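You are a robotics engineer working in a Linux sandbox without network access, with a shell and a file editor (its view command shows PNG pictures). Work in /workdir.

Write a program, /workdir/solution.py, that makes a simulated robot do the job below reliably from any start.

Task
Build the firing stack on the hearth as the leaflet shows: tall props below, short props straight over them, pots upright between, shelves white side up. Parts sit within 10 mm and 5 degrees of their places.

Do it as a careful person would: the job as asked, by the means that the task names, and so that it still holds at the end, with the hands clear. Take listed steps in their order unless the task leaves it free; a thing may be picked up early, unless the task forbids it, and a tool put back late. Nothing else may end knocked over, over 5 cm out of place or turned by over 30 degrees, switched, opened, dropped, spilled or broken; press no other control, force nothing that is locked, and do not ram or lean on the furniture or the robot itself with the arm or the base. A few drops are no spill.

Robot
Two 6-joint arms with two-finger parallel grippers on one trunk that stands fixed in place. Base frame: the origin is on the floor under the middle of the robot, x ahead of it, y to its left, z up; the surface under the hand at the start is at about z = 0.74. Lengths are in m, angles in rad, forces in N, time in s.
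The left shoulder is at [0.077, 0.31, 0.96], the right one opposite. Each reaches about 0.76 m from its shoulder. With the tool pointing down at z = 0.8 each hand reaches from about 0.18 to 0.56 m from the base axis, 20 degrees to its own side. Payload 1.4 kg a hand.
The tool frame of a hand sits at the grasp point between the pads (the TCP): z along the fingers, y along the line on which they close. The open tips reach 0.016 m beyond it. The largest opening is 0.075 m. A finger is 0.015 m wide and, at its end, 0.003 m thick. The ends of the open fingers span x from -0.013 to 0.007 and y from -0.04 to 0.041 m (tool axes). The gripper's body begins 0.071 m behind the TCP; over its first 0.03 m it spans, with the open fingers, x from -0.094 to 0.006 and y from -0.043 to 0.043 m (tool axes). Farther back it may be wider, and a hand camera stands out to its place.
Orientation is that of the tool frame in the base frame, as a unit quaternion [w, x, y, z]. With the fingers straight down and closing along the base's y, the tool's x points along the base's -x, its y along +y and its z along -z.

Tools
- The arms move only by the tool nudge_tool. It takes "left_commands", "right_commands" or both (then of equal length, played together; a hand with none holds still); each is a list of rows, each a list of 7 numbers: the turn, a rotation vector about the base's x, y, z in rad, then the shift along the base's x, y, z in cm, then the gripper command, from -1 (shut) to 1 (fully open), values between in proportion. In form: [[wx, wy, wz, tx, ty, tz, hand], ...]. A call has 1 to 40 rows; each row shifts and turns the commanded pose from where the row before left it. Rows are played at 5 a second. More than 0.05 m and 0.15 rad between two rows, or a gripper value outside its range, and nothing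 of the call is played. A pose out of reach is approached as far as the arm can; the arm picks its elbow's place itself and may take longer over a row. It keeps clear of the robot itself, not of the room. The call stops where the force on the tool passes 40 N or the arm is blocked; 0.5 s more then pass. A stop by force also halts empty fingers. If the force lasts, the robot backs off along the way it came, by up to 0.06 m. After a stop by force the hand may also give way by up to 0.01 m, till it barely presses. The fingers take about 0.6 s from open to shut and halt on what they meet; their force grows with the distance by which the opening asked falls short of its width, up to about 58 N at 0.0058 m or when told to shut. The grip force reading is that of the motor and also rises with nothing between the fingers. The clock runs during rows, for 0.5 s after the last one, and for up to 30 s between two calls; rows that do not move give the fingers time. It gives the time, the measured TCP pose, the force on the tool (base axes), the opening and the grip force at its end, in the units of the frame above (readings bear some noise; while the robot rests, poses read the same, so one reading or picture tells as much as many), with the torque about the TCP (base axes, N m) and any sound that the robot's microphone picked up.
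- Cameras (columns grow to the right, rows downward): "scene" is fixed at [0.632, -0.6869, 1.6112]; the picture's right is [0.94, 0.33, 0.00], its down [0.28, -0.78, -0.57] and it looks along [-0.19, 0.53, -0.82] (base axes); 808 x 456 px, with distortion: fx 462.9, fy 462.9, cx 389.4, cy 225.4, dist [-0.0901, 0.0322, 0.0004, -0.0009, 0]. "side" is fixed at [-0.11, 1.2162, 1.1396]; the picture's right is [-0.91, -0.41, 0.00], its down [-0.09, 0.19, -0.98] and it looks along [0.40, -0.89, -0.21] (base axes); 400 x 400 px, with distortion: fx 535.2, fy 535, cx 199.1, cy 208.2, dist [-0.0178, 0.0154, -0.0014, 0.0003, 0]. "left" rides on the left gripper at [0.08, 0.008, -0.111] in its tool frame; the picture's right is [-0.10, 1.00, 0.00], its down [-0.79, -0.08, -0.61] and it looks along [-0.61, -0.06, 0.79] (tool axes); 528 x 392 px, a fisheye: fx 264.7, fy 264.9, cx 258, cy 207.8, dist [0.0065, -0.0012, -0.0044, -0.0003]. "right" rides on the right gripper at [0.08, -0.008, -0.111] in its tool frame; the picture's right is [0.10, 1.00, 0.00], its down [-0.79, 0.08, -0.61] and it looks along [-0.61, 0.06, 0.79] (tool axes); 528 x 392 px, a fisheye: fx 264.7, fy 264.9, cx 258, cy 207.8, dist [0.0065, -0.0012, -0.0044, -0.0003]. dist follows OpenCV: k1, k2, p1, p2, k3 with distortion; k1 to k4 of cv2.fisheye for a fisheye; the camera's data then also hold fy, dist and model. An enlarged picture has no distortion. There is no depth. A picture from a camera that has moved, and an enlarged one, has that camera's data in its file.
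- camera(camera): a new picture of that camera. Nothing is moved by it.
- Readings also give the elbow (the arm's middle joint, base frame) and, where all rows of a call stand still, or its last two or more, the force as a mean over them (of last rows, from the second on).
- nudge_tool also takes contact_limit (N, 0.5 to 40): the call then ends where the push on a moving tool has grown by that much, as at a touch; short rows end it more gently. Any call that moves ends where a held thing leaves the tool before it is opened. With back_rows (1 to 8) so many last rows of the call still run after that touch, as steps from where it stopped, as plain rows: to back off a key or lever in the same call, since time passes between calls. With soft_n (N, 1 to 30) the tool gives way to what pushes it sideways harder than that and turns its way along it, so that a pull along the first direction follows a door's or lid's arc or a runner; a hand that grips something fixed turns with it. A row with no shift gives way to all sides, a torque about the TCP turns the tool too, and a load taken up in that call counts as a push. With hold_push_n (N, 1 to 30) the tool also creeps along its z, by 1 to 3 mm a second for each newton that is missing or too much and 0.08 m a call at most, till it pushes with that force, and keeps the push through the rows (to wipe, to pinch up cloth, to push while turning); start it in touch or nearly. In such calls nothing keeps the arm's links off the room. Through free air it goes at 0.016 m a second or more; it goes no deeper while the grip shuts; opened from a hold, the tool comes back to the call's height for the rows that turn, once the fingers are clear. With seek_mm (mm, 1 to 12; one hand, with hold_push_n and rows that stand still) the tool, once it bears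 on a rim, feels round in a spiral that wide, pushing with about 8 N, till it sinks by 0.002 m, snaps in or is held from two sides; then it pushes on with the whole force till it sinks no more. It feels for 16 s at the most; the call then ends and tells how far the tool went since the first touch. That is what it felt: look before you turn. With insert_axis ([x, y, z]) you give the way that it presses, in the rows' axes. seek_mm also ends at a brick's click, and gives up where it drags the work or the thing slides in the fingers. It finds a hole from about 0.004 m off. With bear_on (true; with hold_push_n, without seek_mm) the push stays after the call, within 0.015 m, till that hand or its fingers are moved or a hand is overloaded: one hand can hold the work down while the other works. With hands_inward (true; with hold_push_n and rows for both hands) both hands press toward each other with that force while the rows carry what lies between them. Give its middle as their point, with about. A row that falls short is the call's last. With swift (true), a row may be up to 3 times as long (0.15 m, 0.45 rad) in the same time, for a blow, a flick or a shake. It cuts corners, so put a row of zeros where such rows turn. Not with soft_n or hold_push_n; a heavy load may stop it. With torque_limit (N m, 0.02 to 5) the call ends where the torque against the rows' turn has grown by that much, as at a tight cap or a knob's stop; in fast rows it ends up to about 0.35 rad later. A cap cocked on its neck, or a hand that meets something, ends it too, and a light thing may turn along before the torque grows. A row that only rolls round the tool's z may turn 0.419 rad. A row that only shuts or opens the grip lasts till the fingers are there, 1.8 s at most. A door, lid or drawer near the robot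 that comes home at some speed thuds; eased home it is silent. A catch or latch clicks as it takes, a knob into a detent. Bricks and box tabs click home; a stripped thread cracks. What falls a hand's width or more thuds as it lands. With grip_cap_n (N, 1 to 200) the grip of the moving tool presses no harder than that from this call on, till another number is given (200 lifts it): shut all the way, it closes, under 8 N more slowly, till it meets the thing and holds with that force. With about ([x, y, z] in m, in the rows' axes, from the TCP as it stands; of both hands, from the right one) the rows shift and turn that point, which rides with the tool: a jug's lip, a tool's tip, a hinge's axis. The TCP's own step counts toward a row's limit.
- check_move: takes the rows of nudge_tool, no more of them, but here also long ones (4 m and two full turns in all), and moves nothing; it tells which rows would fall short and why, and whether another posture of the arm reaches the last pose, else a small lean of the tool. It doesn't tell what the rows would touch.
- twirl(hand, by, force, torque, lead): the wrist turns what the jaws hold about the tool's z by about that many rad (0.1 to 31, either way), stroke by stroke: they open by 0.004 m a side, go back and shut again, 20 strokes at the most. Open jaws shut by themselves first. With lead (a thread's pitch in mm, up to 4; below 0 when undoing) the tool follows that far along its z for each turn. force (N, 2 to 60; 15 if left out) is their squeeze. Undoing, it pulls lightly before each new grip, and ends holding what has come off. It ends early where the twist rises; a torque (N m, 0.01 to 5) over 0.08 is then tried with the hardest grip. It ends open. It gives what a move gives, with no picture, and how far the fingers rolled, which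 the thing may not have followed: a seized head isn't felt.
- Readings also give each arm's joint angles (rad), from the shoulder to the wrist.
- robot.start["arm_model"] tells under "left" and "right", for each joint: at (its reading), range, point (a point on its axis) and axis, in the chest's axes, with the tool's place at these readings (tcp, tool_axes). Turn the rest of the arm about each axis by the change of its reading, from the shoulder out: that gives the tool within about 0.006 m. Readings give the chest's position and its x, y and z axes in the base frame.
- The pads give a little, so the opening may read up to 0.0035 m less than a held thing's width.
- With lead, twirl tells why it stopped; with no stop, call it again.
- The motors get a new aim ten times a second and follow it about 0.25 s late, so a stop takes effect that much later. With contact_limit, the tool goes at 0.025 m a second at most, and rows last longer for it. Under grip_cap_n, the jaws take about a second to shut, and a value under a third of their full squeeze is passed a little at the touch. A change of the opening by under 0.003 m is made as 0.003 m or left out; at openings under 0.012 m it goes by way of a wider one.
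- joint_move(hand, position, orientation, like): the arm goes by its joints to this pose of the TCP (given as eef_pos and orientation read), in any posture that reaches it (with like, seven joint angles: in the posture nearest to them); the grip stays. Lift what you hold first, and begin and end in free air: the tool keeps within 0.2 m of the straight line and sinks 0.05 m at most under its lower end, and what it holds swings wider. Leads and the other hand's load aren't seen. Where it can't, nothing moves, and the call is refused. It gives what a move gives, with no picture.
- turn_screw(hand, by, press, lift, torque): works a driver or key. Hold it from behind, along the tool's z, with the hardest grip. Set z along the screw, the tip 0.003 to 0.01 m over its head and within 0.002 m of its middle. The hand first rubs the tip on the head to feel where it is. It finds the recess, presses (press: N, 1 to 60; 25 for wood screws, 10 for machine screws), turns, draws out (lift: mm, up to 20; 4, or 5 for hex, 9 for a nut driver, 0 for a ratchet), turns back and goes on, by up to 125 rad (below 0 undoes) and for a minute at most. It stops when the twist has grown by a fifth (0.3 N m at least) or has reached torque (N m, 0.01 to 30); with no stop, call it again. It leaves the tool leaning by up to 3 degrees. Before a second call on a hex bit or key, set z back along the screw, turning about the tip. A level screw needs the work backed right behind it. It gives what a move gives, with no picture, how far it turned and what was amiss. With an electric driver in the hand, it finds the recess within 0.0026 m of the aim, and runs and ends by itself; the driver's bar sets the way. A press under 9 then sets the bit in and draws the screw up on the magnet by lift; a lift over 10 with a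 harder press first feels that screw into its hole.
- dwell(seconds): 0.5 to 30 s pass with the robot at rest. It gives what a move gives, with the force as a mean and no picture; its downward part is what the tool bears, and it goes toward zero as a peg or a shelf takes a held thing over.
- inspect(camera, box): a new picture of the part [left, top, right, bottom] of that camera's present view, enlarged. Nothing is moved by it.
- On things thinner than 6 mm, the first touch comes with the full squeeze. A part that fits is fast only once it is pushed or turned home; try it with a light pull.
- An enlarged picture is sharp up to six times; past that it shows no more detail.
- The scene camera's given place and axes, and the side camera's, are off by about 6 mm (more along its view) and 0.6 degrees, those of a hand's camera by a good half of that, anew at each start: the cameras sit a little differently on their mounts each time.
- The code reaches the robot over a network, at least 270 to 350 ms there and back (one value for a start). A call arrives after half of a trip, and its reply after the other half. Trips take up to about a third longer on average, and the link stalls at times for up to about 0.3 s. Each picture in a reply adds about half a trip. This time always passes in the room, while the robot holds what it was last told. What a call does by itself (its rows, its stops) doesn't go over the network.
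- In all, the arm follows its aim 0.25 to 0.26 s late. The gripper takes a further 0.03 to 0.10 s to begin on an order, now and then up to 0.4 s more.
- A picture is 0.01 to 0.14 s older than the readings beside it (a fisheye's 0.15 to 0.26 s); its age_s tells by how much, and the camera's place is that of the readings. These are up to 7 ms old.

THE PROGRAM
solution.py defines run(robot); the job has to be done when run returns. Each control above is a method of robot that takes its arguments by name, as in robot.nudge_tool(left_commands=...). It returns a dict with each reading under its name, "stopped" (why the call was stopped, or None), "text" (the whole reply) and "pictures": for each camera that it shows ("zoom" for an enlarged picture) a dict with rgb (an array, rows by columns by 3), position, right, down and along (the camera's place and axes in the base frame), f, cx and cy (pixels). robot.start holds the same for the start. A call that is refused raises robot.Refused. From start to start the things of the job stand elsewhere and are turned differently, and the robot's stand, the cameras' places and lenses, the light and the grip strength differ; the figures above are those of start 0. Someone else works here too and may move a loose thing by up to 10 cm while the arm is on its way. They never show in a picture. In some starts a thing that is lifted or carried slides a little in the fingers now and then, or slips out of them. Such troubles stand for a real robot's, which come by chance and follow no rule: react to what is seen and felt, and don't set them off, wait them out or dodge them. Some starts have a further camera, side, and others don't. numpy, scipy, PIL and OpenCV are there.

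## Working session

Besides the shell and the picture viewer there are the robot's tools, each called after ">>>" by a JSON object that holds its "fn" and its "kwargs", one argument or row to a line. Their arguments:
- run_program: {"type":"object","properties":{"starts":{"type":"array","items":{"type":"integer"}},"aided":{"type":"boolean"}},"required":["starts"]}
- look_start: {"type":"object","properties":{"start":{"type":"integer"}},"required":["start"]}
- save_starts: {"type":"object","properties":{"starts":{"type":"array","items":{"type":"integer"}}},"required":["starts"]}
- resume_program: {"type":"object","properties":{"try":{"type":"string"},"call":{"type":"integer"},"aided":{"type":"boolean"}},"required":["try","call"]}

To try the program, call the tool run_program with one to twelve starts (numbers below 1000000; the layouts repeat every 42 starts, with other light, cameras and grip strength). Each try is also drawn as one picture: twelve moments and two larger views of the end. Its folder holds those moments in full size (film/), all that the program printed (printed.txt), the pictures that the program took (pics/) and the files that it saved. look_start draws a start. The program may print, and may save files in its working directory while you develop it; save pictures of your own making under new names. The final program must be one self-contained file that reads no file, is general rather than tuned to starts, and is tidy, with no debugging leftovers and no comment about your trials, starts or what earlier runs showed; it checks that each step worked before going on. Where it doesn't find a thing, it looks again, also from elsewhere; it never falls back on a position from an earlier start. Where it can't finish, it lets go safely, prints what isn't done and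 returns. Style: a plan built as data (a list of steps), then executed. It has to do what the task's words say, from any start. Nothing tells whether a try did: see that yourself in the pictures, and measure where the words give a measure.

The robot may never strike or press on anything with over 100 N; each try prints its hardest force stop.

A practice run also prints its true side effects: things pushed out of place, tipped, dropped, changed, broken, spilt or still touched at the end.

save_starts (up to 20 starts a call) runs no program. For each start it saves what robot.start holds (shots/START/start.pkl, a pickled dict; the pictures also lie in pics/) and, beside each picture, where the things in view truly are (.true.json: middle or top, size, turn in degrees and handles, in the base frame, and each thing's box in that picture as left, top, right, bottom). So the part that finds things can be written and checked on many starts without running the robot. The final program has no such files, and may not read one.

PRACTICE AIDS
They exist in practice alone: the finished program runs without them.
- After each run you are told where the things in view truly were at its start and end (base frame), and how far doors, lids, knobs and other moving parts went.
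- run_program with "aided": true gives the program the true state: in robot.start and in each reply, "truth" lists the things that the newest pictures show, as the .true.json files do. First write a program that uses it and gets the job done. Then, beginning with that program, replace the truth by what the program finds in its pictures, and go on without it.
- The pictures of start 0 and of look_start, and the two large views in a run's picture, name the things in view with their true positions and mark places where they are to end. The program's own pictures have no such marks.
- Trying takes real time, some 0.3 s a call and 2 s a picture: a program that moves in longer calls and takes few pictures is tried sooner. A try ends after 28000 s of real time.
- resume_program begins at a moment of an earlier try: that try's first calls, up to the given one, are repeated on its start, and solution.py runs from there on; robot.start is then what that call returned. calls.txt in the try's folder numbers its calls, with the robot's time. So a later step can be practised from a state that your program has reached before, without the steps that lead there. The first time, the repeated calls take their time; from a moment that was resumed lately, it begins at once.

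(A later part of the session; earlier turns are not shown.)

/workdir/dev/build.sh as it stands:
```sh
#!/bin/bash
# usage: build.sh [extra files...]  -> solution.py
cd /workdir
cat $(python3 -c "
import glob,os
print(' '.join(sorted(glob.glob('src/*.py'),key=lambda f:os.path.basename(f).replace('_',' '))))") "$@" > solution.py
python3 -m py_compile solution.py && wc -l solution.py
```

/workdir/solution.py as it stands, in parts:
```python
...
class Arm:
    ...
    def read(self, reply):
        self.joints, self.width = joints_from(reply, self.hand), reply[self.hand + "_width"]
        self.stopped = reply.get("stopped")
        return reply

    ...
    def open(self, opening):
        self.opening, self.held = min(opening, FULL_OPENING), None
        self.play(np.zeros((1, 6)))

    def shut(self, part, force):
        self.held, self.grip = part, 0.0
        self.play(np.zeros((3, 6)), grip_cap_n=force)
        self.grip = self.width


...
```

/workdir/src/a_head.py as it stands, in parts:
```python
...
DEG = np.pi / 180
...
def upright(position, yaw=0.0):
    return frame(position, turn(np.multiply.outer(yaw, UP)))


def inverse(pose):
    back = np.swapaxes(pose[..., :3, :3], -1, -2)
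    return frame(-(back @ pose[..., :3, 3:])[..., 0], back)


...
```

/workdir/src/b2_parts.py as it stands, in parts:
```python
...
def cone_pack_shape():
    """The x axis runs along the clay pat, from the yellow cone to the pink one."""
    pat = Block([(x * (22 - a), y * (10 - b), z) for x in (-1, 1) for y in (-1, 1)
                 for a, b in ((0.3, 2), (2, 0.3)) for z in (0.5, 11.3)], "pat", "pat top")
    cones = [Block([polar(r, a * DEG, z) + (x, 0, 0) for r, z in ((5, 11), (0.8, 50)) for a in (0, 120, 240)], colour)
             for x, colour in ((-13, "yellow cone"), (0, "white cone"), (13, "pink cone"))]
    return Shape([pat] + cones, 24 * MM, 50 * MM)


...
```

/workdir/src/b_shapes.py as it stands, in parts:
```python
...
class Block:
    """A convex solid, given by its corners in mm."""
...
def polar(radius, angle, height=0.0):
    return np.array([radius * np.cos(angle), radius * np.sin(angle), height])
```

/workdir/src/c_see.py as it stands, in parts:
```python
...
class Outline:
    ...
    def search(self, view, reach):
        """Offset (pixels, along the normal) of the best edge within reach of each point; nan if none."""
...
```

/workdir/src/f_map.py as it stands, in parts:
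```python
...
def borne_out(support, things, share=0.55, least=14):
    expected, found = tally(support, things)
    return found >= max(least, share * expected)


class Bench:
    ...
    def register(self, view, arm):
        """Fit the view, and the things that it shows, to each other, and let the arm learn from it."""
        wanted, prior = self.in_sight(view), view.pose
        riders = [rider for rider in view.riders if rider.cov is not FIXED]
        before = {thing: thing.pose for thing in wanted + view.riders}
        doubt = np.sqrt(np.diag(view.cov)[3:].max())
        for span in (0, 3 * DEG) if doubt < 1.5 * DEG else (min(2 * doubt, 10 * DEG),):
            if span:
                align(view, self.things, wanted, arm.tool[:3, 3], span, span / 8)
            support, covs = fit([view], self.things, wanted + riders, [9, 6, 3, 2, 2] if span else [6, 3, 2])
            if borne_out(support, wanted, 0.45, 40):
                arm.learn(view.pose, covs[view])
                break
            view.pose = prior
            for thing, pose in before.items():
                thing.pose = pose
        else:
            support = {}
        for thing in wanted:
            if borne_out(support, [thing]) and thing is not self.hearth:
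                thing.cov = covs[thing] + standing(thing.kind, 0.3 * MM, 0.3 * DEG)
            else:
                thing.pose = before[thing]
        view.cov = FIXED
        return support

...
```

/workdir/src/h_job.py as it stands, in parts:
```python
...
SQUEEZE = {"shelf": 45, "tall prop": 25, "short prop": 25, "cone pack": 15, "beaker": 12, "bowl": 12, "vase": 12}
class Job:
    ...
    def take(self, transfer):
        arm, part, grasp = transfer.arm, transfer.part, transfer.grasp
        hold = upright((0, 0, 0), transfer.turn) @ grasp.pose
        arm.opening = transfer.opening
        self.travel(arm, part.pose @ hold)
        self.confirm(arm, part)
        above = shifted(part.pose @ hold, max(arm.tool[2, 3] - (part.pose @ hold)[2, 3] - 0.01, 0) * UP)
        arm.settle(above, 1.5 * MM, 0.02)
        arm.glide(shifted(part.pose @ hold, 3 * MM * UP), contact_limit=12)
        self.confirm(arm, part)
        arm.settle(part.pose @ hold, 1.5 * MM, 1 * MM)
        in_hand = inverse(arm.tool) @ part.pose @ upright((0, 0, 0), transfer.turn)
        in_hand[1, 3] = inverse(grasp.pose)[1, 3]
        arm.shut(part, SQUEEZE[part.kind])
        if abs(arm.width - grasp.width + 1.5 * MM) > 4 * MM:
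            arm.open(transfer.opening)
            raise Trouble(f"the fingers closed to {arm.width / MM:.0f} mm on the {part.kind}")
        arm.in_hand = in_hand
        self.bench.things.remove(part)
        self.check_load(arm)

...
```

View /workdir/pics/ov.png

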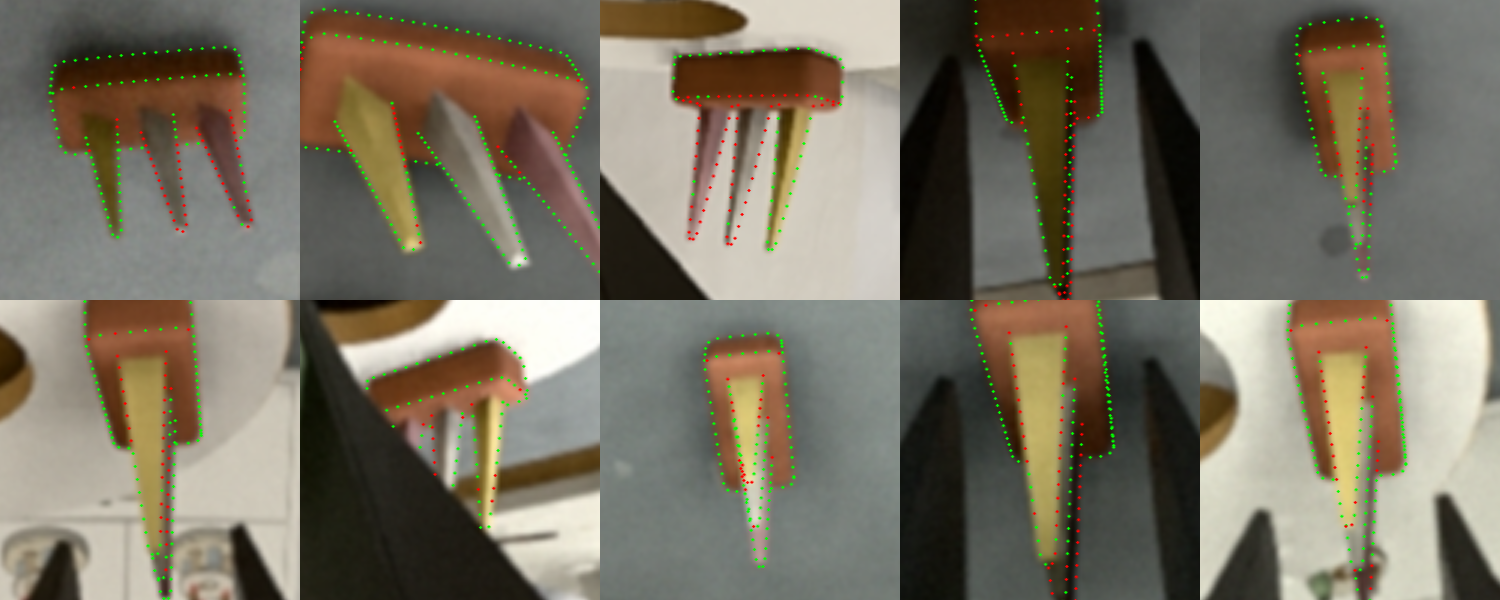

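```bash
cd /workdir; python3 - <<'E'
p='/workdir/src/b2_parts.py';s=open(p).read()
s=s.replace("for z in (0.5, 11.3)]","for z in (0.5, 11.8)]")
s=s.replace('''    cones = [Block([polar(r, a * DEG, z) + (x, 0, 0) for r, z in ((5, 11), (0.8, 50)) for a in (0, 120, 240)], colour)
''','''    cones = [Block([polar(r, a * DEG, z) + (x + lean, 0, 0) for r, z, lean in ((5.3, 11, 0), (1.1, 49.8, 5))
                    for a in (0, 120, 240)], colour)
''')
open(p,'w').write(s)
p='/workdir/src/f_map.py';s=open(p).read()
s=s.replace("if borne_out(support, wanted, 0.45, 40):","if borne_out(support, wanted, 0.4, 30):")
open(p,'w').write(s)
p='/workdir/src/h_job.py';s=open(p).read()
s=s.replace('''        in_hand = inverse(arm.tool) @ part.pose @ upright((0, 0, 0), transfer.turn)
        in_hand[1, 3] = inverse(grasp.pose)[1, 3]
        arm.shut(part, SQUEEZE[part.kind])
''','''        arm.in_hand = inverse(grasp.pose)
        arm.shut(part, SQUEEZE[part.kind])
        in_hand = inverse(arm.tool) @ part.pose @ upright((0, 0, 0), transfer.turn)
        in_hand[1, 3] = inverse(grasp.pose)[1, 3]
''')
open(p,'w').write(s)
E
dev/build.sh dev/dbg.py
```

```text
1460 solution.py
```

>>> {"fn": "run_program", "kwargs": {
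  "starts": [0,3,4,6,7,8],
  "aided": true
}}

```text
start 0: the program ran to its end; ended at 744 s after 416 calls; force stops 0; side effects: none; picture: runs/013_start0/film.png
truly, at the start (base frame, m): tall kiln prop middle [0.329, 0.054, 0.777], turned -98.0 degrees; raw blue beaker middle [0.303, -0.019, 0.77], turned 114.0 degrees; tall kiln prop middle [0.283, 0.244, 0.777], turned -96.0 degrees; raw blue beaker middle [0.315, -0.306, 0.77], turned -15.0 degrees; tall kiln prop middle [0.327, 0.358, 0.777], turned -52.0 degrees; raw blue beaker middle [0.475, -0.376, 0.77], turned 133.0 degrees; kiln shelf middle [0.474, 0.194, 0.759], turned -120.0 degrees; short kiln prop middle [0.315, 0.133, 0.762], turned -112.0 degrees; raw pink bowl middle [0.411, 0.364, 0.756], turned 73.0 degrees; short kiln prop middle [0.354, -0.112, 0.762], turned -90.0 degrees; raw pink bowl middle [0.438, 0.469, 0.756], turned -86.0 degrees; short kiln prop middle [0.285, -0.185, 0.762], turned 16.0 degrees; raw pink bowl middle [0.568, -0.367, 0.756], turned 18.0 degrees; kiln shelf middle [0.485, -0.192, 0.759], turned -103.0 degrees; raw green vase middle [0.421, -0.507, 0.771], turned -38.0 degrees; cone pack middle [0.592, 0.385, 0.765], turned 125.0 degrees
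truly, at the end (base frame, m): tall kiln prop middle [0.414, 0.047, 0.817], turned -98.0 degrees; raw blue beaker middle [0.467, 0.047, 0.81], turned 44.0 degrees; tall kiln prop middle [0.494, -0.001, 0.817], turned -126.0 degrees; raw blue beaker middle [0.386, 0.001, 0.81], turned 75.0 degrees; tall kiln prop middle [0.412, -0.047, 0.817], turned -121.0 degrees; raw blue beaker middle [0.466, -0.045, 0.81], turned 173.0 degrees; kiln shelf middle [0.439, -0.002, 0.915], turned -130.0 degrees; short kiln prop middle [0.413, 0.046, 0.887], turned -112.0 degrees; raw pink bowl middle [0.471, 0.043, 0.881], turned 34.0 degrees; short kiln prop middle [0.493, 0.0, 0.887], turned -101.0 degrees; raw pink bowl middle [0.387, -0.003, 0.881], turned 163.0 degrees; short kiln prop middle [0.411, -0.048, 0.887], turned 6.0 degrees; raw pink bowl middle [0.469, -0.043, 0.881], turned 59.0 degrees; kiln shelf middle [0.441, 0.001, 0.86], turned -84.0 degrees; raw green vase middle [0.439, -0.054, 0.951], turned 32.0 degrees; cone pack middle [0.441, 0.05, 0.945], turned 0.0 degrees
                                                                                                                                                                                                                                                                                                                                                                                                                                                                                                                                                                                                                                                                                                                                                                                                                                                                                                                                                                                                                                                                                                                                                                                                                                                                                                                                                           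                                                                                                                                                                                                                                                                                                                                                                                                                                                                                                                                                                                                                                                                                                                                                                                                                                                                                                                                                                                                                                                                                                                                                                                                
END calls 416 pics 156 placed 16 cpu 43

start 3: the program ran to its end; ended at 786 s after 435 calls; force stops 0; side effects: none; picture: runs/013_start3/film.png
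truly, at the start (base frame, m): tall kiln prop middle [0.341, 0.063, 0.777], turned -99.0 degrees; raw blue beaker middle [0.327, -0.476, 0.77], turned 14.0 degrees; tall kiln prop middle [0.341, 0.193, 0.777], turned -49.0 degrees; raw blue beaker middle [0.315, -0.342, 0.77], turned -72.0 degrees; tall kiln prop middle [0.385, 0.288, 0.777], turned -95.0 degrees; raw blue beaker middle [0.479, -0.371, 0.77], turned -154.0 degrees; kiln shelf middle [0.497, 0.163, 0.759], turned -85.0 degrees; short kiln prop middle [0.349, 0.145, 0.762], turned -93.0 degrees; raw pink bowl middle [0.46, 0.431, 0.756], turned 92.0 degrees; short kiln prop middle [0.361, -0.208, 0.762], turned -114.0 degrees; raw pink bowl middle [0.487, 0.326, 0.756], turned -157.0 degrees; short kiln prop middle [0.315, -0.208, 0.762], turned -93.0 degrees; raw pink bowl middle [0.714, -0.316, 0.756], turned -98.0 degrees; kiln shelf middle [0.498, -0.236, 0.759], turned -84.0 degrees; raw green vase middle [0.543, -0.487, 0.771], turned -106.0 degrees; cone pack middle [0.541, 0.043, 0.765], turned 16.0 degrees
truly, at the end (base frame, m): tall kiln prop middle [0.414, -0.097, 0.817], turned -109.0 degrees; raw blue beaker middle [0.467, -0.095, 0.81], turned 85.0 degrees; tall kiln prop middle [0.495, -0.051, 0.817], turned -89.0 degrees; raw blue beaker middle [0.386, -0.049, 0.81], turned 40.0 degrees; tall kiln prop middle [0.412, -0.004, 0.817], turned -121.0 degrees; raw blue beaker middle [0.468, -0.003, 0.81], turned -165.0 degrees; kiln shelf middle [0.439, -0.052, 0.915], turned -104.0 degrees; short kiln prop middle [0.413, -0.003, 0.887], turned -102.0 degrees; raw pink bowl middle [0.385, -0.052, 0.881], turned -11.0 degrees; short kiln prop middle [0.495, -0.05, 0.887], turned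 -83.0 degrees; raw pink bowl middle [0.468, -0.006, 0.881], turned -177.0 degrees; short kiln prop middle [0.416, -0.097, 0.887], turned -93.0 degrees; raw pink bowl middle [0.469, -0.096, 0.881], turned -89.0 degrees; kiln shelf middle [0.441, -0.047, 0.86], turned -65.0 degrees; raw green vase middle [0.549, -0.402, 0.76], turned 152.0 degrees; cone pack middle [0.441, 0.002, 0.945], turned 0.0 degrees
                                                                                                                                                                                                                                                                                                                                                                                                                                                                                                                                                                                                                                                                                                                                                                                                                                                                                                                                                                                                                                                                                                                                                                                                                                                                                                                                                                                                                                                                                                                                                                                                                                                                                                                                                                                                                                                                                                                                                                                                                                                                       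                                                                                                                                                                                                                                                                                                                                                                                                                                                                                    
END calls 435 pics 169 placed 15 cpu 45

start 4: the program ran to its end; ended at 764 s after 436 calls; force stops 0; side effects: none; picture: runs/013_start4/film.png
truly, at the start (base frame, m): tall kiln prop middle [0.323, 0.072, 0.777], turned -80.0 degrees; raw blue beaker middle [0.483, -0.464, 0.77], turned -144.0 degrees; tall kiln prop middle [0.346, 0.231, 0.777], turned -84.0 degrees; raw blue beaker middle [0.748, -0.232, 0.77], turned 0.0 degrees; tall kiln prop middle [0.436, 0.345, 0.777], turned 18.0 degrees; raw blue beaker middle [0.387, -0.42, 0.77], turned 53.0 degrees; kiln shelf middle [0.527, 0.194, 0.759], turned -63.0 degrees; short kiln prop middle [0.368, 0.122, 0.762], turned -118.0 degrees; raw pink bowl middle [0.527, 0.441, 0.756], turned -158.0 degrees; short kiln prop middle [0.346, -0.122, 0.762], turned -127.0 degrees; raw pink bowl middle [0.646, 0.428, 0.756], turned 141.0 degrees; short kiln prop middle [0.348, -0.226, 0.762], turned 62.0 degrees; raw pink bowl middle [0.626, -0.088, 0.756], turned 69.0 degrees; kiln shelf middle [0.477, -0.237, 0.759], turned -95.0 degrees; raw green vase middle [0.598, -0.438, 0.771], turned 109.0 degrees; cone pack middle [0.351, 0.392, 0.765], turned -113.0 degrees
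truly, at the end (base frame, m): tall kiln prop middle [0.462, -0.047, 0.817], turned -100.0 degrees; raw blue beaker middle [0.517, -0.046, 0.81], turned -94.0 degrees; tall kiln prop middle [0.463, 0.046, 0.817], turned -104.0 degrees; raw blue beaker middle [0.518, 0.047, 0.81], turned -9.0 degrees; tall kiln prop middle [0.545, -0.001, 0.817], turned -21.0 degrees; raw blue beaker middle [0.435, 0.003, 0.81], turned 163.0 degrees; kiln shelf middle [0.491, -0.002, 0.915], turned -72.0 degrees; short kiln prop middle [0.464, 0.045, 0.887], turned -118.0 degrees; raw pink bowl middle [0.435, -0.004, 0.881], turned 92.0 degrees; short kiln prop middle [0.545, 0.0, 0.887], turned -137.0 degrees; raw pink bowl middle [0.519, 0.045, 0.881], turned 111.0 degrees; raw pink bowl middle [0.519, -0.045, 0.881], turned 27.0 degrees; kiln shelf middle [0.491, 0.001, 0.86], turned -85.0 degrees; raw green vase middle [0.49, -0.053, 0.951], turned 149.0 degrees; cone pack middle [0.492, 0.053, 0.945], turned 0.0 degrees; shelf rest middle [0.477, -0.237, 0.747], turned -95.0 degrees
                                                                                                                                                                                                                                                                                                                                                                                                                                                                                                                                                                                                                                                                                                                                                                                                                                                                                                                                                                                                                                                                                                                                                                                                                                                                                                                                                             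                                                                                                                                                                                                                                                                                                                                                                                                                                                                                                                                                                                                                                                                                                                                                                                                                                                                                                                                                                                                                                                                                                                                                                                              
END calls 436 pics 164 placed 16 cpu 53

start 6: the program ran to its end; ended at 726 s after 413 calls; force stops 0; side effects: none; picture: runs/013_start6/film.png
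truly, at the start (base frame, m): tall kiln prop middle [0.392, 0.113, 0.777], turned -71.0 degrees; raw blue beaker middle [0.401, -0.175, 0.77], turned 140.0 degrees; tall kiln prop middle [0.402, 0.195, 0.777], turned 91.0 degrees; raw blue beaker middle [0.704, -0.232, 0.77], turned -49.0 degrees; tall kiln prop middle [0.393, 0.411, 0.777], turned 109.0 degrees; raw blue beaker middle [0.4, -0.281, 0.77], turned -25.0 degrees; kiln shelf middle [0.541, 0.312, 0.759], turned -90.0 degrees; short kiln prop middle [0.405, 0.29, 0.762], turned -91.0 degrees; raw pink bowl middle [0.454, 0.505, 0.756], turned 39.0 degrees; short kiln prop middle [0.417, 0.006, 0.762], turned 140.0 degrees; raw pink bowl middle [0.66, 0.549, 0.756], turned -41.0 degrees; short kiln prop middle [0.413, -0.092, 0.762], turned -89.0 degrees; raw pink bowl middle [0.498, -0.368, 0.756], turned -113.0 degrees; kiln shelf middle [0.54, -0.092, 0.759], turned -96.0 degrees; raw green vase middle [0.401, -0.403, 0.771], turned 79.0 degrees; cone pack middle [0.619, 0.472, 0.765], turned 18.0 degrees
truly, at the end (base frame, m): tall kiln prop middle [0.595, 0.1, 0.817], turned -71.0 degrees; raw blue beaker middle [0.566, 0.147, 0.81], turned -180.0 degrees; tall kiln prop middle [0.513, 0.052, 0.817], turned 80.0 degrees; raw blue beaker middle [0.568, 0.054, 0.81], turned -49.0 degrees; tall kiln prop middle [0.514, 0.146, 0.817], turned 69.0 degrees; raw blue beaker middle [0.486, 0.102, 0.81], turned -5.0 degrees; kiln shelf middle [0.542, 0.099, 0.86], turned -88.0 degrees; short kiln prop middle [0.515, 0.147, 0.887], turned -112.0 degrees; raw pink bowl middle [0.487, 0.098, 0.881], turned -80.0 degrees; short kiln prop middle [0.513, 0.053, 0.887], turned 150.0 degrees; raw pink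 bowl middle [0.566, 0.147, 0.881], turned -91.0 degrees; short kiln prop middle [0.596, 0.1, 0.887], turned -59.0 degrees; raw pink bowl middle [0.567, 0.055, 0.881], turned -58.0 degrees; kiln shelf middle [0.543, 0.101, 0.915], turned -76.0 degrees; raw green vase middle [0.539, 0.047, 0.951], turned 140.0 degrees; cone pack middle [0.542, 0.154, 0.945], turned 0.0 degrees
                                                                                                                                                                                                                                                                                                                                                                                                                                                                                                                                                                                                                                                                                                                                                                                                                                                                                                                                                                                                                                                                                                                                                                                                                                                                                                                                                                                                                                                                                                                                                                                                                                                                                                                                                                                                                                                                                                                                                                                                                                                                                                     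                                                                                                                                                                                                                                                                                                                                                                                                                                                      
END calls 413 pics 155 placed 16 cpu 42

start 7: the program ran to its end; ended at 408 s after 215 calls; force stops 0; side effects: none; picture: runs/013_start7/film.png
truly, at the start (base frame, m): tall kiln prop middle [0.387, 0.0, 0.777], turned -145.0 degrees; raw blue beaker middle [0.409, -0.104, 0.77], turned -176.0 degrees; tall kiln prop middle [0.458, 0.145, 0.777], turned -112.0 degrees; raw blue beaker middle [0.532, -0.578, 0.77], turned -123.0 degrees; tall kiln prop middle [0.389, 0.227, 0.777], turned -99.0 degrees; raw blue beaker middle [0.657, -0.518, 0.77], turned -94.0 degrees; kiln shelf middle [0.6, 0.137, 0.759], turned -76.0 degrees; short kiln prop middle [0.454, 0.058, 0.762], turned -107.0 degrees; raw pink bowl middle [0.414, 0.299, 0.756], turned 56.0 degrees; short kiln prop middle [0.469, -0.282, 0.762], turned -61.0 degrees; raw pink bowl middle [0.666, 0.32, 0.756], turned -94.0 degrees; short kiln prop middle [0.436, -0.188, 0.762], turned -98.0 degrees; raw pink bowl middle [0.397, -0.406, 0.756], turned -135.0 degrees; kiln shelf middle [0.608, -0.291, 0.759], turned -104.0 degrees; raw green vase middle [0.465, -0.484, 0.771], turned 174.0 degrees; cone pack middle [0.405, 0.112, 0.765], turned 92.0 degrees
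truly, at the end (base frame, m): tall kiln prop middle [0.513, -0.147, 0.817], turned -166.0 degrees; raw blue beaker middle [0.487, -0.1, 0.81], turned -86.0 degrees; tall kiln prop middle [0.77, -0.158, 0.752], turned -3.0 degrees; raw blue beaker middle [0.571, -0.144, 0.81], turned -74.0 degrees; tall kiln prop middle [0.43, 0.017, 0.753], turned 112.0 degrees; raw blue beaker middle [0.565, -0.033, 0.8], turned -109.0 degrees; kiln shelf middle [0.542, -0.099, 0.848], turned -97.0 degrees; short kiln prop middle [0.452, 0.061, 0.762], turned -105.0 degrees; raw pink bowl middle [0.414, 0.299, 0.756], turned 56.0 degrees; short kiln prop middle [0.469, -0.282, 0.762], turned -61.0 degrees; raw pink bowl middle [0.666, 0.32, 0.756], turned -94.0 degrees; short kiln prop middle [0.436, -0.188, 0.762], turned -98.0 degrees; raw pink bowl middle [0.397, -0.406, 0.756], turned -135.0 degrees; kiln shelf middle [0.69, -0.084, 0.77], turned -110.0 degrees; raw green vase middle [0.465, -0.484, 0.771], turned 174.0 degrees; cone pack middle [0.405, 0.112, 0.765], turned 92.0 degrees
                                                                                                                                                                                                                                                                                                                                                                                                                                                                                                                                                                                                                                                                                                                                                                                                                                                                                                                                                                                                                                                                                                                                                                                                                                                                                                                                                      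                                                                                                                                                                                                                                                                                                                                                                                                                                                                                                                                                                                                                                                                                                                                                                                                                                                                                                                                                                                                                                                                                                                                                                                                       
END calls 215 pics 83 placed 6 cpu 36

start 8: the program ran to its end; ended at 304 s after 146 calls; force stops 0; side effects: none; picture: runs/013_start8/film.png
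truly, at the start (base frame, m): tall kiln prop middle [0.29, 0.027, 0.777], turned -25.0 degrees; raw blue beaker middle [0.522, -0.051, 0.77], turned 146.0 degrees; tall kiln prop middle [0.256, 0.183, 0.777], turned -88.0 degrees; raw blue beaker middle [0.256, -0.145, 0.77], turned -60.0 degrees; tall kiln prop middle [0.26, 0.229, 0.777], turned -113.0 degrees; raw blue beaker middle [0.539, -0.365, 0.77], turned -124.0 degrees; kiln shelf middle [0.388, 0.188, 0.759], turned -91.0 degrees; short kiln prop middle [0.306, 0.072, 0.762], turned -90.0 degrees; raw pink bowl middle [0.301, 0.351, 0.756], turned -40.0 degrees; short kiln prop middle [0.232, -0.011, 0.762], turned -136.0 degrees; raw pink bowl middle [0.517, 0.186, 0.756], turned 3.0 degrees; short kiln prop middle [0.239, -0.22, 0.762], turned 74.0 degrees; raw pink bowl middle [0.427, -0.49, 0.756], turned 6.0 degrees; kiln shelf middle [0.405, -0.275, 0.759], turned -90.0 degrees; raw green vase middle [0.276, -0.383, 0.771], turned 60.0 degrees; cone pack middle [0.378, 0.314, 0.765], turned 118.0 degrees
truly, at the end (base frame, m): tall kiln prop middle [0.364, -0.097, 0.817], turned -135.0 degrees; raw blue beaker middle [0.522, -0.051, 0.77], turned 146.0 degrees; tall kiln prop middle [0.444, -0.051, 0.817], turned -138.0 degrees; raw blue beaker middle [0.417, -0.003, 0.81], turned -19.0 degrees; tall kiln prop middle [0.362, -0.003, 0.817], turned -93.0 degrees; raw blue beaker middle [0.418, -0.095, 0.81], turned -83.0 degrees; kiln shelf middle [0.388, 0.188, 0.759], turned -91.0 degrees; short kiln prop middle [0.306, 0.072, 0.762], turned -90.0 degrees; raw pink bowl middle [0.301, 0.351, 0.756], turned -40.0 degrees; short kiln prop middle [0.232, -0.011, 0.762], turned -136.0 degrees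; raw pink bowl middle [0.517, 0.186, 0.756], turned 3.0 degrees; short kiln prop middle [0.239, -0.22, 0.762], turned 74.0 degrees; raw pink bowl middle [0.427, -0.49, 0.756], turned 6.0 degrees; kiln shelf middle [0.405, -0.275, 0.759], turned -90.0 degrees; raw green vase middle [0.276, -0.383, 0.771], turned 60.0 degrees; cone pack middle [0.378, 0.314, 0.765], turned 118.0 degrees
                                                                                                                                                                                                                                                                                                                                                                                                                                                                                                                                                                                                                                                                                                                                                                                                                                                                                                                                                                                                                                                                                                                                                                                                                                                                                                                                                                                                                                                                                                                                                                                                                                                                                                                                                                                                                                                                                                                                                                                                                                                                                           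                                                                                                                                                                                                                                                                                                                                                                                                                                                                  
END calls 146 pics 58 placed 5 cpu 36
```

```bash
cd /workdir; cat > dev/loads.py <<'E'
import sys,re,glob
for f in sorted(glob.glob(f'/workdir/runs/{sys.argv[1]}*/printed.txt')):
    print('==',f.split('/')[-2])
    for l in open(f):
        if l.startswith('TAKE'): cur=l.split(' at ')[0][5:];errs=[]
        elif l.startswith('   load'):
            m=re.search(r'load \[(.*?)\].*prior err\[(.*?)\] tilt (.*?)/(\d+)',l)
            if m:
                e=[float(x) for x in m[2].split()];errs.append((e,float(m[3]),int(m[4])))
                if max(map(abs,e))>3.5 or abs(float(m[3])-int(m[4]))>2.5: print('  ',cur,len(errs),m[1],errs[-1])
        elif not l.startswith((' ','PUT','DONE','SURVEY')): print('  >',cur if 'cur' in dir() else '',':',l.strip()[:150])
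E
python3 dev/loads.py 013; grep -n -B8 -A12 'slipped' runs/013_start3/printed.txt | cut -c1-190
```

```text
== 013_start0
  > beaker right pitch 10 : the beaker is not where it was
   cone pack left pitch 30 3 175 101 ([-0.4, 1.7, 3.6], 0.2, 2)
  > vase right pitch 20 : END calls 416 pics 156 placed 16 cpu 43
== 013_start3
  > cone pack left pitch 20 : the cone pack slipped out of the left hand
  > vase right pitch 20 : the vase slipped out of the right hand
  > vase right pitch 20 : no vase was found
  > vase right pitch 20 : no vase was found
  > vase right pitch 20 : END calls 435 pics 169 placed 15 cpu 45
== 013_start4
   cone pack left pitch 30 2 149  90 ([1.6, 0.6, 2.5], 0.5, 4)
   cone pack left pitch 30 3 148  80 ([1.6, 0.8, 1.7], 0.3, 4)
  > vase right pitch 30 : END calls 436 pics 164 placed 16 cpu 53
== 013_start6
  > vase right pitch 42 : END calls 413 pics 155 placed 16 cpu 42
== 013_start7
   beaker right pitch 30 2 188  48 ([-1.8, -0.8, 9.2], 0.7, 0)
   beaker right pitch 30 3 164  38 ([-1.4, -0.9, 9.1], 0.9, 2)
  > shelf right pitch 20 : the shelf is not where it was
  > shelf left pitch 42 : the shelf is not where it was
  > shelf left pitch 42 : no shelf was found
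  > shelf left pitch 42 : END calls 215 pics 83 placed 6 cpu 36
== 013_start8
  > beaker right pitch 20 : the beaker is not where it was
  > beaker right pitch 20 : no beaker was found
  > beaker right pitch 20 : no beaker was found
  > beaker right pitch 20 : no beaker was found
  > beaker right pitch 20 : END calls 146 pics 58 placed 5 cpu 36
486-   confirm cone pack [158 102] rel [-149.9  391.8    0. ] err[-0.9  0.8  0. ] tilt 0.0/0 yaw 50/50.0
487-   #379 t681 l n2 cmd [ 0.5 -1.4 -2.9] did [-0.8 -1.2 -2.8] at [292.5 339.3 761.3] F [-0.6 -0.1 -0.1] w32.4 g0.1 
488-   #380 t683 l n2 cmd [ 1.2 -0.5 -0.7] did [ 0.3 -0.3 -1.1] at [292.7 339.  760.2] F [-1.  -0.3  3.5] w32.4 g0.1 
489-   #381 t685 l n4 cmd [0. 0. 0.] did [ 1.6 -0.2 -0. ] at [294.3 338.8 760.2] F [-0.5  0.2  2.4] w19.5 g12.2 
490-   look103 l [0 0] corr [0. 0. 0. 0. 0. 0.] 
491-   load [0 0] slid [0. 0. 0. 0. 0. 0.] err[-0.8  0.7  0. ] tilt 0.0/0 yaw 50/51.0 prior err[-0.8  0.7  0. ] tilt 0.0/0 yaw 50/51.0
492-PUT [445.7   3.  920. ]
493-   #384 t690 l n30 cmd [ 146.8 -342.4  212.2] did [ 122.5 -102.4  166.6] at [416.9 236.5 926.8] F [1.1 0.3 0. ] w0.0 g0.0 stopped in row 17 (left hand): the held thing left the tool; the
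494:the cone pack slipped out of the left hand
495-   #385 t692 l n2 cmd [0. 0. 0.] did [ 0.   0.3 -0.7] at [416.9 236.7 926.2] F [0.2 0.2 0.4] w74.9 g0.0 
496-   #386 t695 l n10 cmd [-32.6   0.1 -16.8] did [-29.3   0.1 -15.7] at [387.6 236.9 910.5] F [ 1.1 -0.1  0.9] w74.9 g0.0 
497-   look104 l [731 547] corr [ 0.2 -1.6 -0.5  0.1  0.1 -0.1] LOW ('tall prop', (21, 5)) ('bowl', (47, 22)) ('bowl', (27, 12))
498-   found [('cone pack', [391.0, 279.0], 'err[ 0.2 -0.1 -0. ] tilt 0.0/0 yaw 5/5.0')]
499-   #388 t700 l n11 cmd [ 11.4 -19.1  -0.4] did [  8.3 -19.2  -0.6] at [395.8 216.4 909.4] F [ 0.5  0.5 -0.1] w74.9 g0.1 
500-   look105 l [119 112] corr [ 1.1  0.6  0.6 -0.  -0.2  0.1] 
501-   #390 t707 l n20 cmd [-4.2 43.4 -0. ] did [ 0.8 43.5 -0.3] at [397.4 260.4 909.5] F [-0.3 -0.3  0.6] w74.9 g0.0 
502-   look106 l [330 282] corr [-0.3 -1.5 -0.3 -0.2  0.1 -0.3] 
503-TAKE cone pack left pitch 30 at [390.6 278.6 740. ] cpu 44
504-   #392 t713 l n14 cmd [ -6.5  18.9 -48.4] did [-10.9  18.2 -48.1] at [386.1 277.3 861.3] F [0.1 0.6 0.5] w33.1 g0.0 
505-   look107 l [427 324] corr [ 0.4 -0.3 -0.6 -0.   0.2  0.1] 
506-   confirm cone pack [134 109] rel [-55.5 329.4  -0. ] err[-0.5 -0.6 -0. ] tilt 0.0/0 yaw 5/5.0
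--
542-   look114 r [162 102] corr [ 1.2 -0.2 -0.2 -0.  -0.2  0. ] 
543-   confirm vase [162 102] rel [ 102.7 -436.9    0. ] err[-0.3  0.1  0. ] tilt 0.0/0
544-   #424 t767 r n2 cmd [-1.7  0.2 -3.5] did [-1.3  0.6 -4.7] at [ 545.2 -486.2  763.7] F [ 0.3 -0.7  0.2] w57.7 g0.1 
545-   #425 t769 r n4 cmd [0. 0. 0.] did [-1.7 -0.5 -2.2] at [ 543.5 -486.7  761.5] F [ 1.4 -0.6  1.4] w45.2 g11.6 
546-   look115 r [0 0] corr [0. 0. 0. 0. 0. 0.] 
547-   load [0 0] slid [0. 0. 0. 0. 0. 0.] err[-0.5 -0.4  0. ] tilt 0.0/0 prior err[-0.5 -0.4  0. ] tilt 0.0/0
548-PUT [ 445.8 -105.   920. ]
549-   #428 t774 r n33 cmd [-102.   380.9  209.9] did [-0.6  5.  98.5] at [ 543.  -481.7  860. ] F [-4.3  2.9 -0.5] w14.0 g0.1 stopped in row 8 (right hand): the held thing left the tool; th
550:the vase slipped out of the right hand
551-   #429 t776 r n2 cmd [0. 0. 0.] did [ 0.1 -0.5  1.7] at [ 543.1 -482.2  861.7] F [-0.6  1.3 -0.4] w74.9 g0.0 
552-   #430 t777 r n4 cmd [-21.6  17.6  49.5] did [-21.   15.3  47.8] at [ 522.1 -466.9  909.5] F [ 5.5 -1.9  1. ] w74.9 g0.1 
553-   look116 r [0 0] corr [0. 0. 0. 0. 0. 0.] 
554-   #432 t781 r n11 cmd [ -5.5 -21.    2.1] did [ -3.9 -18.9   5. ] at [ 518.2 -485.8  914.4] F [-0.9  0.4 -0.3] w74.9 g0.0 
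555-   look117 r [402 296] corr [-0.4  3.  -0.8 -0.2  0.5  0.3] LOW ('shelf', (64, 31)) ('bowl', (51, 15))
556-   #434 t786 r n18 cmd [18.8 28.3 -2.6] did [17.7 29.4 -3.5] at [ 535.7 -454.3  910.3] F [ 0.8 -0.7  1.1] w74.9 g0.0 
557-   look118 r [0 0] corr [0. 0. 0. 0. 0. 0.] 
558-no vase was found
559-no vase was found
560-                                                                                                                                                                                          
561-END calls 435 pics 169 placed 15 cpu 45
```

```bash
cd /workdir; grep -h 'left the tool' runs/013_start3/printed.txt | cut -c150-400; grep -n -A22 'TAKE beaker' runs/013_start7/printed.txt | grep -n 'TAKE\|9\.[12]' | cut -c1-100; awk '/TAKE beaker/{n++} n==2' runs/013_start7/printed.txt | tail -n +14 | cut -c1-150 | head -30; tail -22 runs/013_start8/printed.txt | cut -c1-170
```

```text
d): the held thing left the tool; the commanded pose is now the measured one
nd): the held thing left the tool; the commanded pose is now the measured one
1:125:TAKE beaker right pitch 42 at [ 648.9 -511.8  740. ] cpu 31
6:130-   #96 t206 r n7 cmd [ -0.3   0.8 -68.6] did [ -1.6   1.3 -68. ] at [ 643.5 -509.1  795.4] F [
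20:144-   #108 t229 r n7 cmd [  1.2   0.2 -69.6] did [  2.    0.5 -61.7] at [554.1 -45.4 849.1] F [-
25:158:TAKE beaker right pitch 30 at [ 523.3 -571.8  740. ] cpu 32
40:173-   load [188  48] slid [-0.4 -0.5  0.5 -0.5  0.3  0. ] err[-2.2 -1.   9.9] tilt 1.3/0 prior e
42:175-   #133 t273 r n8 cmd [  0.6   0.9 -77.8] did [  0.2   0.9 -71.7] at [ 551.7 -142.4  845.6] F
44:177-   load [164  38] slid [-1.2 -0.8 -0.1 -1.1  1.4  0. ] err[-2.1 -1.1  9.3] tilt 1.0/2 prior e
45:178-   #136 t276 r n2 cmd [-0.2 -0.6 -8.1] did [-0.3  0.2 -7.4] at [ 551.7 -142.1  839.1] F [-0.5
49:189:TAKE beaker right pitch 20 at [399.9 -98.3 740. ] cpu 32
56:196-   #149 t297 r n2 cmd [-0.9 -1.4 -6.3] did [-2.2 -2.2 -8. ] at [394.8 -99.1 792.8] F [ 0.  -0
61:201-   #153 t308 r n31 cmd [ 81.5  -1.1 140.1] did [ 79.2  -0.6 139.3] at [474.3 -99.3 931. ] F [
65:205-   #157 t315 r n8 cmd [  0.3   0.9 -83.5] did [  1.    0.4 -83.2] at [476.9 -99.1 841.9] F [-
   #129 t266 r n31 cmd [ 38.2 434.2 138.9] did [ 34.6 423.2 132.9] at [ 551.7 -145.9  922.6] F [ 1.2 -0.3 -0.3] w44.1 g9.7 
   look38 r [961 823] corr [-0.6 -0.1  0.4 -0.4  0.   0.1] LOW ('beaker', (188, 48))
   load [188  48] slid [-0.4 -0.5  0.5 -0.5  0.3  0. ] err[-2.2 -1.   9.9] tilt 1.3/0 prior err[-1.8 -0.8  9.2] tilt 0.7/0
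   #132 t269 r n2 cmd [ 0.7  2.5 -8. ] did [ 0.3  2.7 -5.6] at [ 551.5 -143.3  917.2] F [ 1.2 -0.4  0.1] w44.1 g9.6 
   #133 t273 r n8 cmd [  0.6   0.9 -77.8] did [  0.2   0.9 -71.7] at [ 551.7 -142.4  845.6] F [-0.5  0.2 -0.1] w44.1 g9.1 
   look39 r [967 792] corr [ 0.1  0.1  1.2  0.  -0.3  0. ] LOW ('beaker', (164, 38))
   load [164  38] slid [-1.2 -0.8 -0.1 -1.1  1.4  0. ] err[-2.1 -1.1  9.3] tilt 1.0/2 prior err[-1.4 -0.9  9.1] tilt 0.9/2
   #136 t276 r n2 cmd [-0.2 -0.6 -8.1] did [-0.3  0.2 -7.4] at [ 551.7 -142.1  839.1] F [-0.5 -1.   0.3] w44.1 g9.0 
   #137 t277 r n2 cmd [ 0.1 -0.8 -2.1] did [-0.1 -0.2 -0.5] at [ 551.6 -142.3  838.6] F [-0.7 -0.3  0.1] w44.1 g8.9 
   #138 t279 r n5 cmd [  0.2  -0.7 -10.2] did [ 4.1  0.5 -0.7] at [ 555.7 -141.8  838. ] F [-1.  -1.   4.5] w44.1 g8.7 
   #139 t280 r n2 cmd [-0.   0.  -2.5] did [1.8 0.6 0.5] at [ 557.5 -141.3  838.4] F [ 0.  -0.7  3.2] w44.1 g8.7 
   #140 t281 r n2 cmd [-0.   0.  -2.5] did [ 2.3 -0.2 -1. ] at [ 559.8 -141.5  837.4] F [-0.7 -0.8  4.4] w44.1 g8.4 
   #141 t282 r n2 cmd [-0.   0.  -2.5] did [0.8 1.1 0.4] at [ 560.6 -140.3  837.8] F [-2.2 -0.7  4.4] w44.1 g8.3 
   #142 t284 r n2 cmd [0. 0. 0.] did [0.9 0.3 0.9] at [ 561.5 -140.   838.7] F [1.2 0.9 0.8] w55.0 g0.2 
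   #143 t286 r n6 cmd [-0.  -0.4 60.2] did [-8.9 -3.4 32.8] at [ 552.6 -143.4  871.5] F [1.  0.2 0. ] w55.0 g0.0 
   look40 r [1125  934] corr [-0.6  1.2 -0.2 -0.1  0.1  0.1] 
   confirm beaker [136  96] rel [ 31.8 -44.5  40. ] err[0.8 0.5 0. ] tilt 0.0/0
DONE beaker off [ 4.7  2.2  0.  -0.   0.  -0. ]
   #132 t286 r n24 cmd [-124.8  278.1  140.1] did [-121.7  263.8  134.9] at [ 420.5 -108.1  926.8] F [1.3 1.7 0.5] w42.2 g12.1 
   look40 r [909 787] corr [ 0.1 -0.5 -0.1 -0.2  0.  -0.1] 
   load [169 126] slid [ 0.1  0.2  2.   0.6 -1.1  0. ] err[-1.   0.1  1.7] tilt 0.5/1 prior err[-0.5  0.2 -0.3] tilt 0.8/1
   #135 t288 r n2 cmd [ 0.2  1.6 -7.9] did [-0.9  0.2 -6.7] at [ 419.7 -108.3  919.8] F [ 0.7 -0.1  0.7] w42.2 g11.7 
   #136 t289 r n2 cmd [ 0.9  1.4 -2.5] did [ 2.1  2.5 -1.5] at [ 421.8 -105.8  918.4] F [ 0.   0.1 -0.4] w42.2 g11.6 
   #137 t294 r n8 cmd [ -1.1  -0.6 -77.1] did [ -1.9  -0.6 -74.6] at [ 419.9 -106.4  843.8] F [-0.3  1.2 -0.2] w42.2 g11.8 
   look41 r [936 787] corr [ 0.7 -0.  -0.   0.  -0.1 -0.1] 
   load [167 107] slid [ 0.5  0.5  1.3  0.5 -1.   0. ] err[ 0.1 -0.2  1.3] tilt 1.6/1 prior err[-0.1 -0.4  0.1] tilt 0.5/1
   #140 t296 r n2 cmd [ 0.2 -0.2 -4.2] did [-0.4 -1.2 -5.9] at [ 420.1 -107.7  838. ] F [-1.   0.2 -0.8] w42.2 g11.5 
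   #141 t297 r n2 cmd [0.5 0.8 0.8] did [1.3 1.6 0.7] at [ 421.4 -106.1  838.6] F [ 1.   0.3 -0.5] w42.2 g11.5 
   #142 t299 r n4 cmd [-0.6 -0.6 -7.9] did [-0.1 -0.1 -6.1] at [ 421.2 -106.2  832.5] F [-1.1  0.7  0.5] w42.2 g12.3 
   #143 t300 r n2 cmd [-0.   0.  -2.5] did [ 0.7  0.4 -0.9] at [ 421.9 -105.8  831.6] F [-0.4  0.3  1.8] w42.2 g11.6 
   #144 t302 r n2 cmd [0. 0. 0.] did [-0.3  0.3 -0.6] at [ 421.6 -105.6  831. ] F [-0.1 -0.6 -0.4] w55.1 g0.1 
   #145 t304 r n6 cmd [ 0.2 -0.2 60.3] did [-1.2 -1.5 53.7] at [ 420.5 -107.1  884.6] F [ 0.8 -0.2 -0.7] w55.1 g0.0 
   look42 r [1126  982] corr [-0.4  0.8  0.  -0.   0.1  0.1] 
   confirm beaker [144 142] rel [ 28.3 -45.3  40. ] err[ 0.3 -0.3 -0. ] tilt 0.0/0
DONE beaker off [ 1.2  1.5 -0.  -0.   0.   0. ]
no beaker was found
no beaker was found
no beaker was found
                                                                                                                                                                          
END calls 146 pics 58 placed 5 cpu 36
```

```bash
cd /workdir; awk '/TAKE shelf/{n++} n==1' runs/013_start7/printed.txt | cut -c1-170 | head -42; grep -n -B5 -A2 'not where' runs/013_start8/printed.txt | cut -c1-170
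```

```text
TAKE shelf right pitch 20 at [ 598.7 -285.1  754. ] cpu 34
   #167 t332 r n26 cmd [ 100.1 -241.   -26.7] did [ 103.1 -230.7  -18. ] at [ 578.6 -331.   862.1] F [-0.7  0.4  0.5] w69.0 g0.0 
   look47 r [303 261] corr [-0.6 -0.8  0.5  0.1 -0.1 -0. ] 
   confirm shelf [303 261] rel [  68.3 -191.    14. ] err[ 0.3  0.  -0. ] tilt 0.0/0
   #169 t334 r n2 cmd [-0.4 -2.3 -8. ] did [ 0.4 -3.5 -6.8] at [ 578.8 -335.1  855.7] F [-0.3 -0.8  0.2] w69.0 g0.1 
   #170 t338 r n8 cmd [ -0.8   0.6 -79.4] did [  0.5   0.2 -78.8] at [ 579.3 -334.9  776.9] F [0.3 0.2 0.2] w69.0 g0.1 
   look48 r [306 236] corr [-0.9 -1.   0.4  0.1 -0.1  0.1] 
   confirm shelf [306 236] rel [  68.8 -191.    14. ] err[ 0.8  0.  -0. ] tilt 0.0/0
   #172 t340 r n2 cmd [-0.6  1.1 -3. ] did [-0.9  0.7 -4.1] at [ 578.1 -335.   773.1] F [-0.1  0.2  0.8] w69.0 g0.1 
   #173 t342 r n4 cmd [0. 0. 0.] did [-1.3 -0.3 -1.7] at [ 576.7 -335.4  771.5] F [ 2.3 -0.2  1.6] w55.8 g40.0 
   look49 r [0 0] corr [0. 0. 0. 0. 0. 0.] 
   load [0 0] slid [0. 0. 0. 0. 0. 0.] err[ 1.3 -0.3 -0. ] tilt 0.0/0 prior err[ 1.3 -0.3 -0. ] tilt 0.0/0
PUT [530.5 -94.1 855. ]
   #176 t348 r n19 cmd [-58.1 192.5 131.6] did [-66.9 183.  113.1] at [ 509.9 -152.4  884.5] F [ 1.4 -0.1 -3.4] w55.8 g39.6 
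   look50 r [409 314] corr [ 0.2 -1.6 -1.4 -0.1  0.  -0.2] LOW ('beaker', (23, 6))
   load [241 198] slid [ 0.1  0.1  0.3 -0.1  0.6 -0. ] err[ 0.1 -0.1  0.6] tilt 4.4/4 prior err[-0.  -0.2  0.7] tilt 3.9/4
   #179 t350 r n3 cmd [ 6.3  6.5 -9.5] did [ 6.1  4.5 -9.2] at [ 516.2 -149.3  874.3] F [ 1.4  0.7 -2.9] w55.8 g40.2 
   #180 t352 r n2 cmd [ 1.   2.6 -2.5] did [ 0.9  3.5 -2. ] at [ 517.1 -145.8  872.3] F [-1.7 -0.5 -4.3] w55.8 g40.3 
   #181 t353 r n2 cmd [ 0.3 -0.5 10.2] did [-1.6 -0.2  6.3] at [ 515.5 -146.   878.6] F [-0.3 -0.9 -3.5] w55.8 g39.7 
   look51 r [429 322] corr [-0.4  0.4 -0.4  0.1  0.1  0.1] LOW ('beaker', (28, 10))
   load [244 195] slid [ 0.2  0.1  0.2 -0.   0.5 -0. ] err[ 0.1 -0.4 -0.3] tilt 1.0/1 prior err[-0.1 -0.5 -0.4] tilt 0.5/1
   #184 t356 r n2 cmd [ 1.9 -0.5  0.9] did [1.9 0.1 2.9] at [ 517.1 -145.5  881.2] F [-1.8 -0.4 -5. ] w55.8 g40.3 
   #185 t357 r n5 cmd [ 0.4 -0.6 -9.8] did [ 1.1 -0.2 -5. ] at [ 518.2 -145.7  876.2] F [ 1.   0.3 -3.2] w55.8 g39.6 
   #186 t359 r n2 cmd [ 0.   0.  -2.5] did [-0.6  0.1 -3.7] at [ 517.6 -145.6  872.5] F [-3.5 -0.4 -3.9] w55.8 g39.1 
   #187 t360 r n2 cmd [0. 0. 0.] did [8.2 3.8 7.2] at [ 525.8 -141.8  879.7] F [1.5 0.3 0. ] w65.9 g0.4 
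   #188 t362 r n6 cmd [-0.3 -0.6 60. ] did [ 0.1  0.5 63.6] at [ 525.9 -141.4  943.3] F [-0.9 -0.5  0.3] w65.9 g0.1 
   look52 r [544 219] corr [ 0.1  0.8  0.9  0.3 -0.5  0. ] LOW ('beaker', (25, 0)) ('shelf', (256, 31))
the shelf is not where it was
159-   look35 r [378 324] corr [ 0.5 -3.8  0.5 -0.1  0.1 -0.3] 
160-   confirm beaker [114 112] rel [132.   -1.2  -0. ] err[-0.  -0.2 -0. ] tilt 0.0/0
161-   #119 t260 r n2 cmd [ 1.4  2.4 -7.9] did [ 1.8  2.3 -9.1] at [525.7 -59.4 857.8] F [2.4 1.  0.9] w58.1 g0.0 
162-   #120 t263 r n6 cmd [ -0.    0.9 -61.8] did [ -1.    1.4 -59.7] at [524.7 -58.  798.1] F [-0.7  0.6 -0.9] w58.1 g0.1 
163-   look36 r [362 218] corr [ 0.7 -0.4  0.7  0.1 -0.3 -0. ] 
164:the beaker is not where it was
165-TAKE beaker right pitch 20 at [ 546.7 -372.5  740. ] cpu 35
166-   #122 t268 r n16 cmd [  22.6 -325.6   64.9] did [  16.9 -312.3   57.9] at [ 542.2 -370.5  856.4] F [ 1.3  0.1 -0.2] w58.1 g0.0 
```

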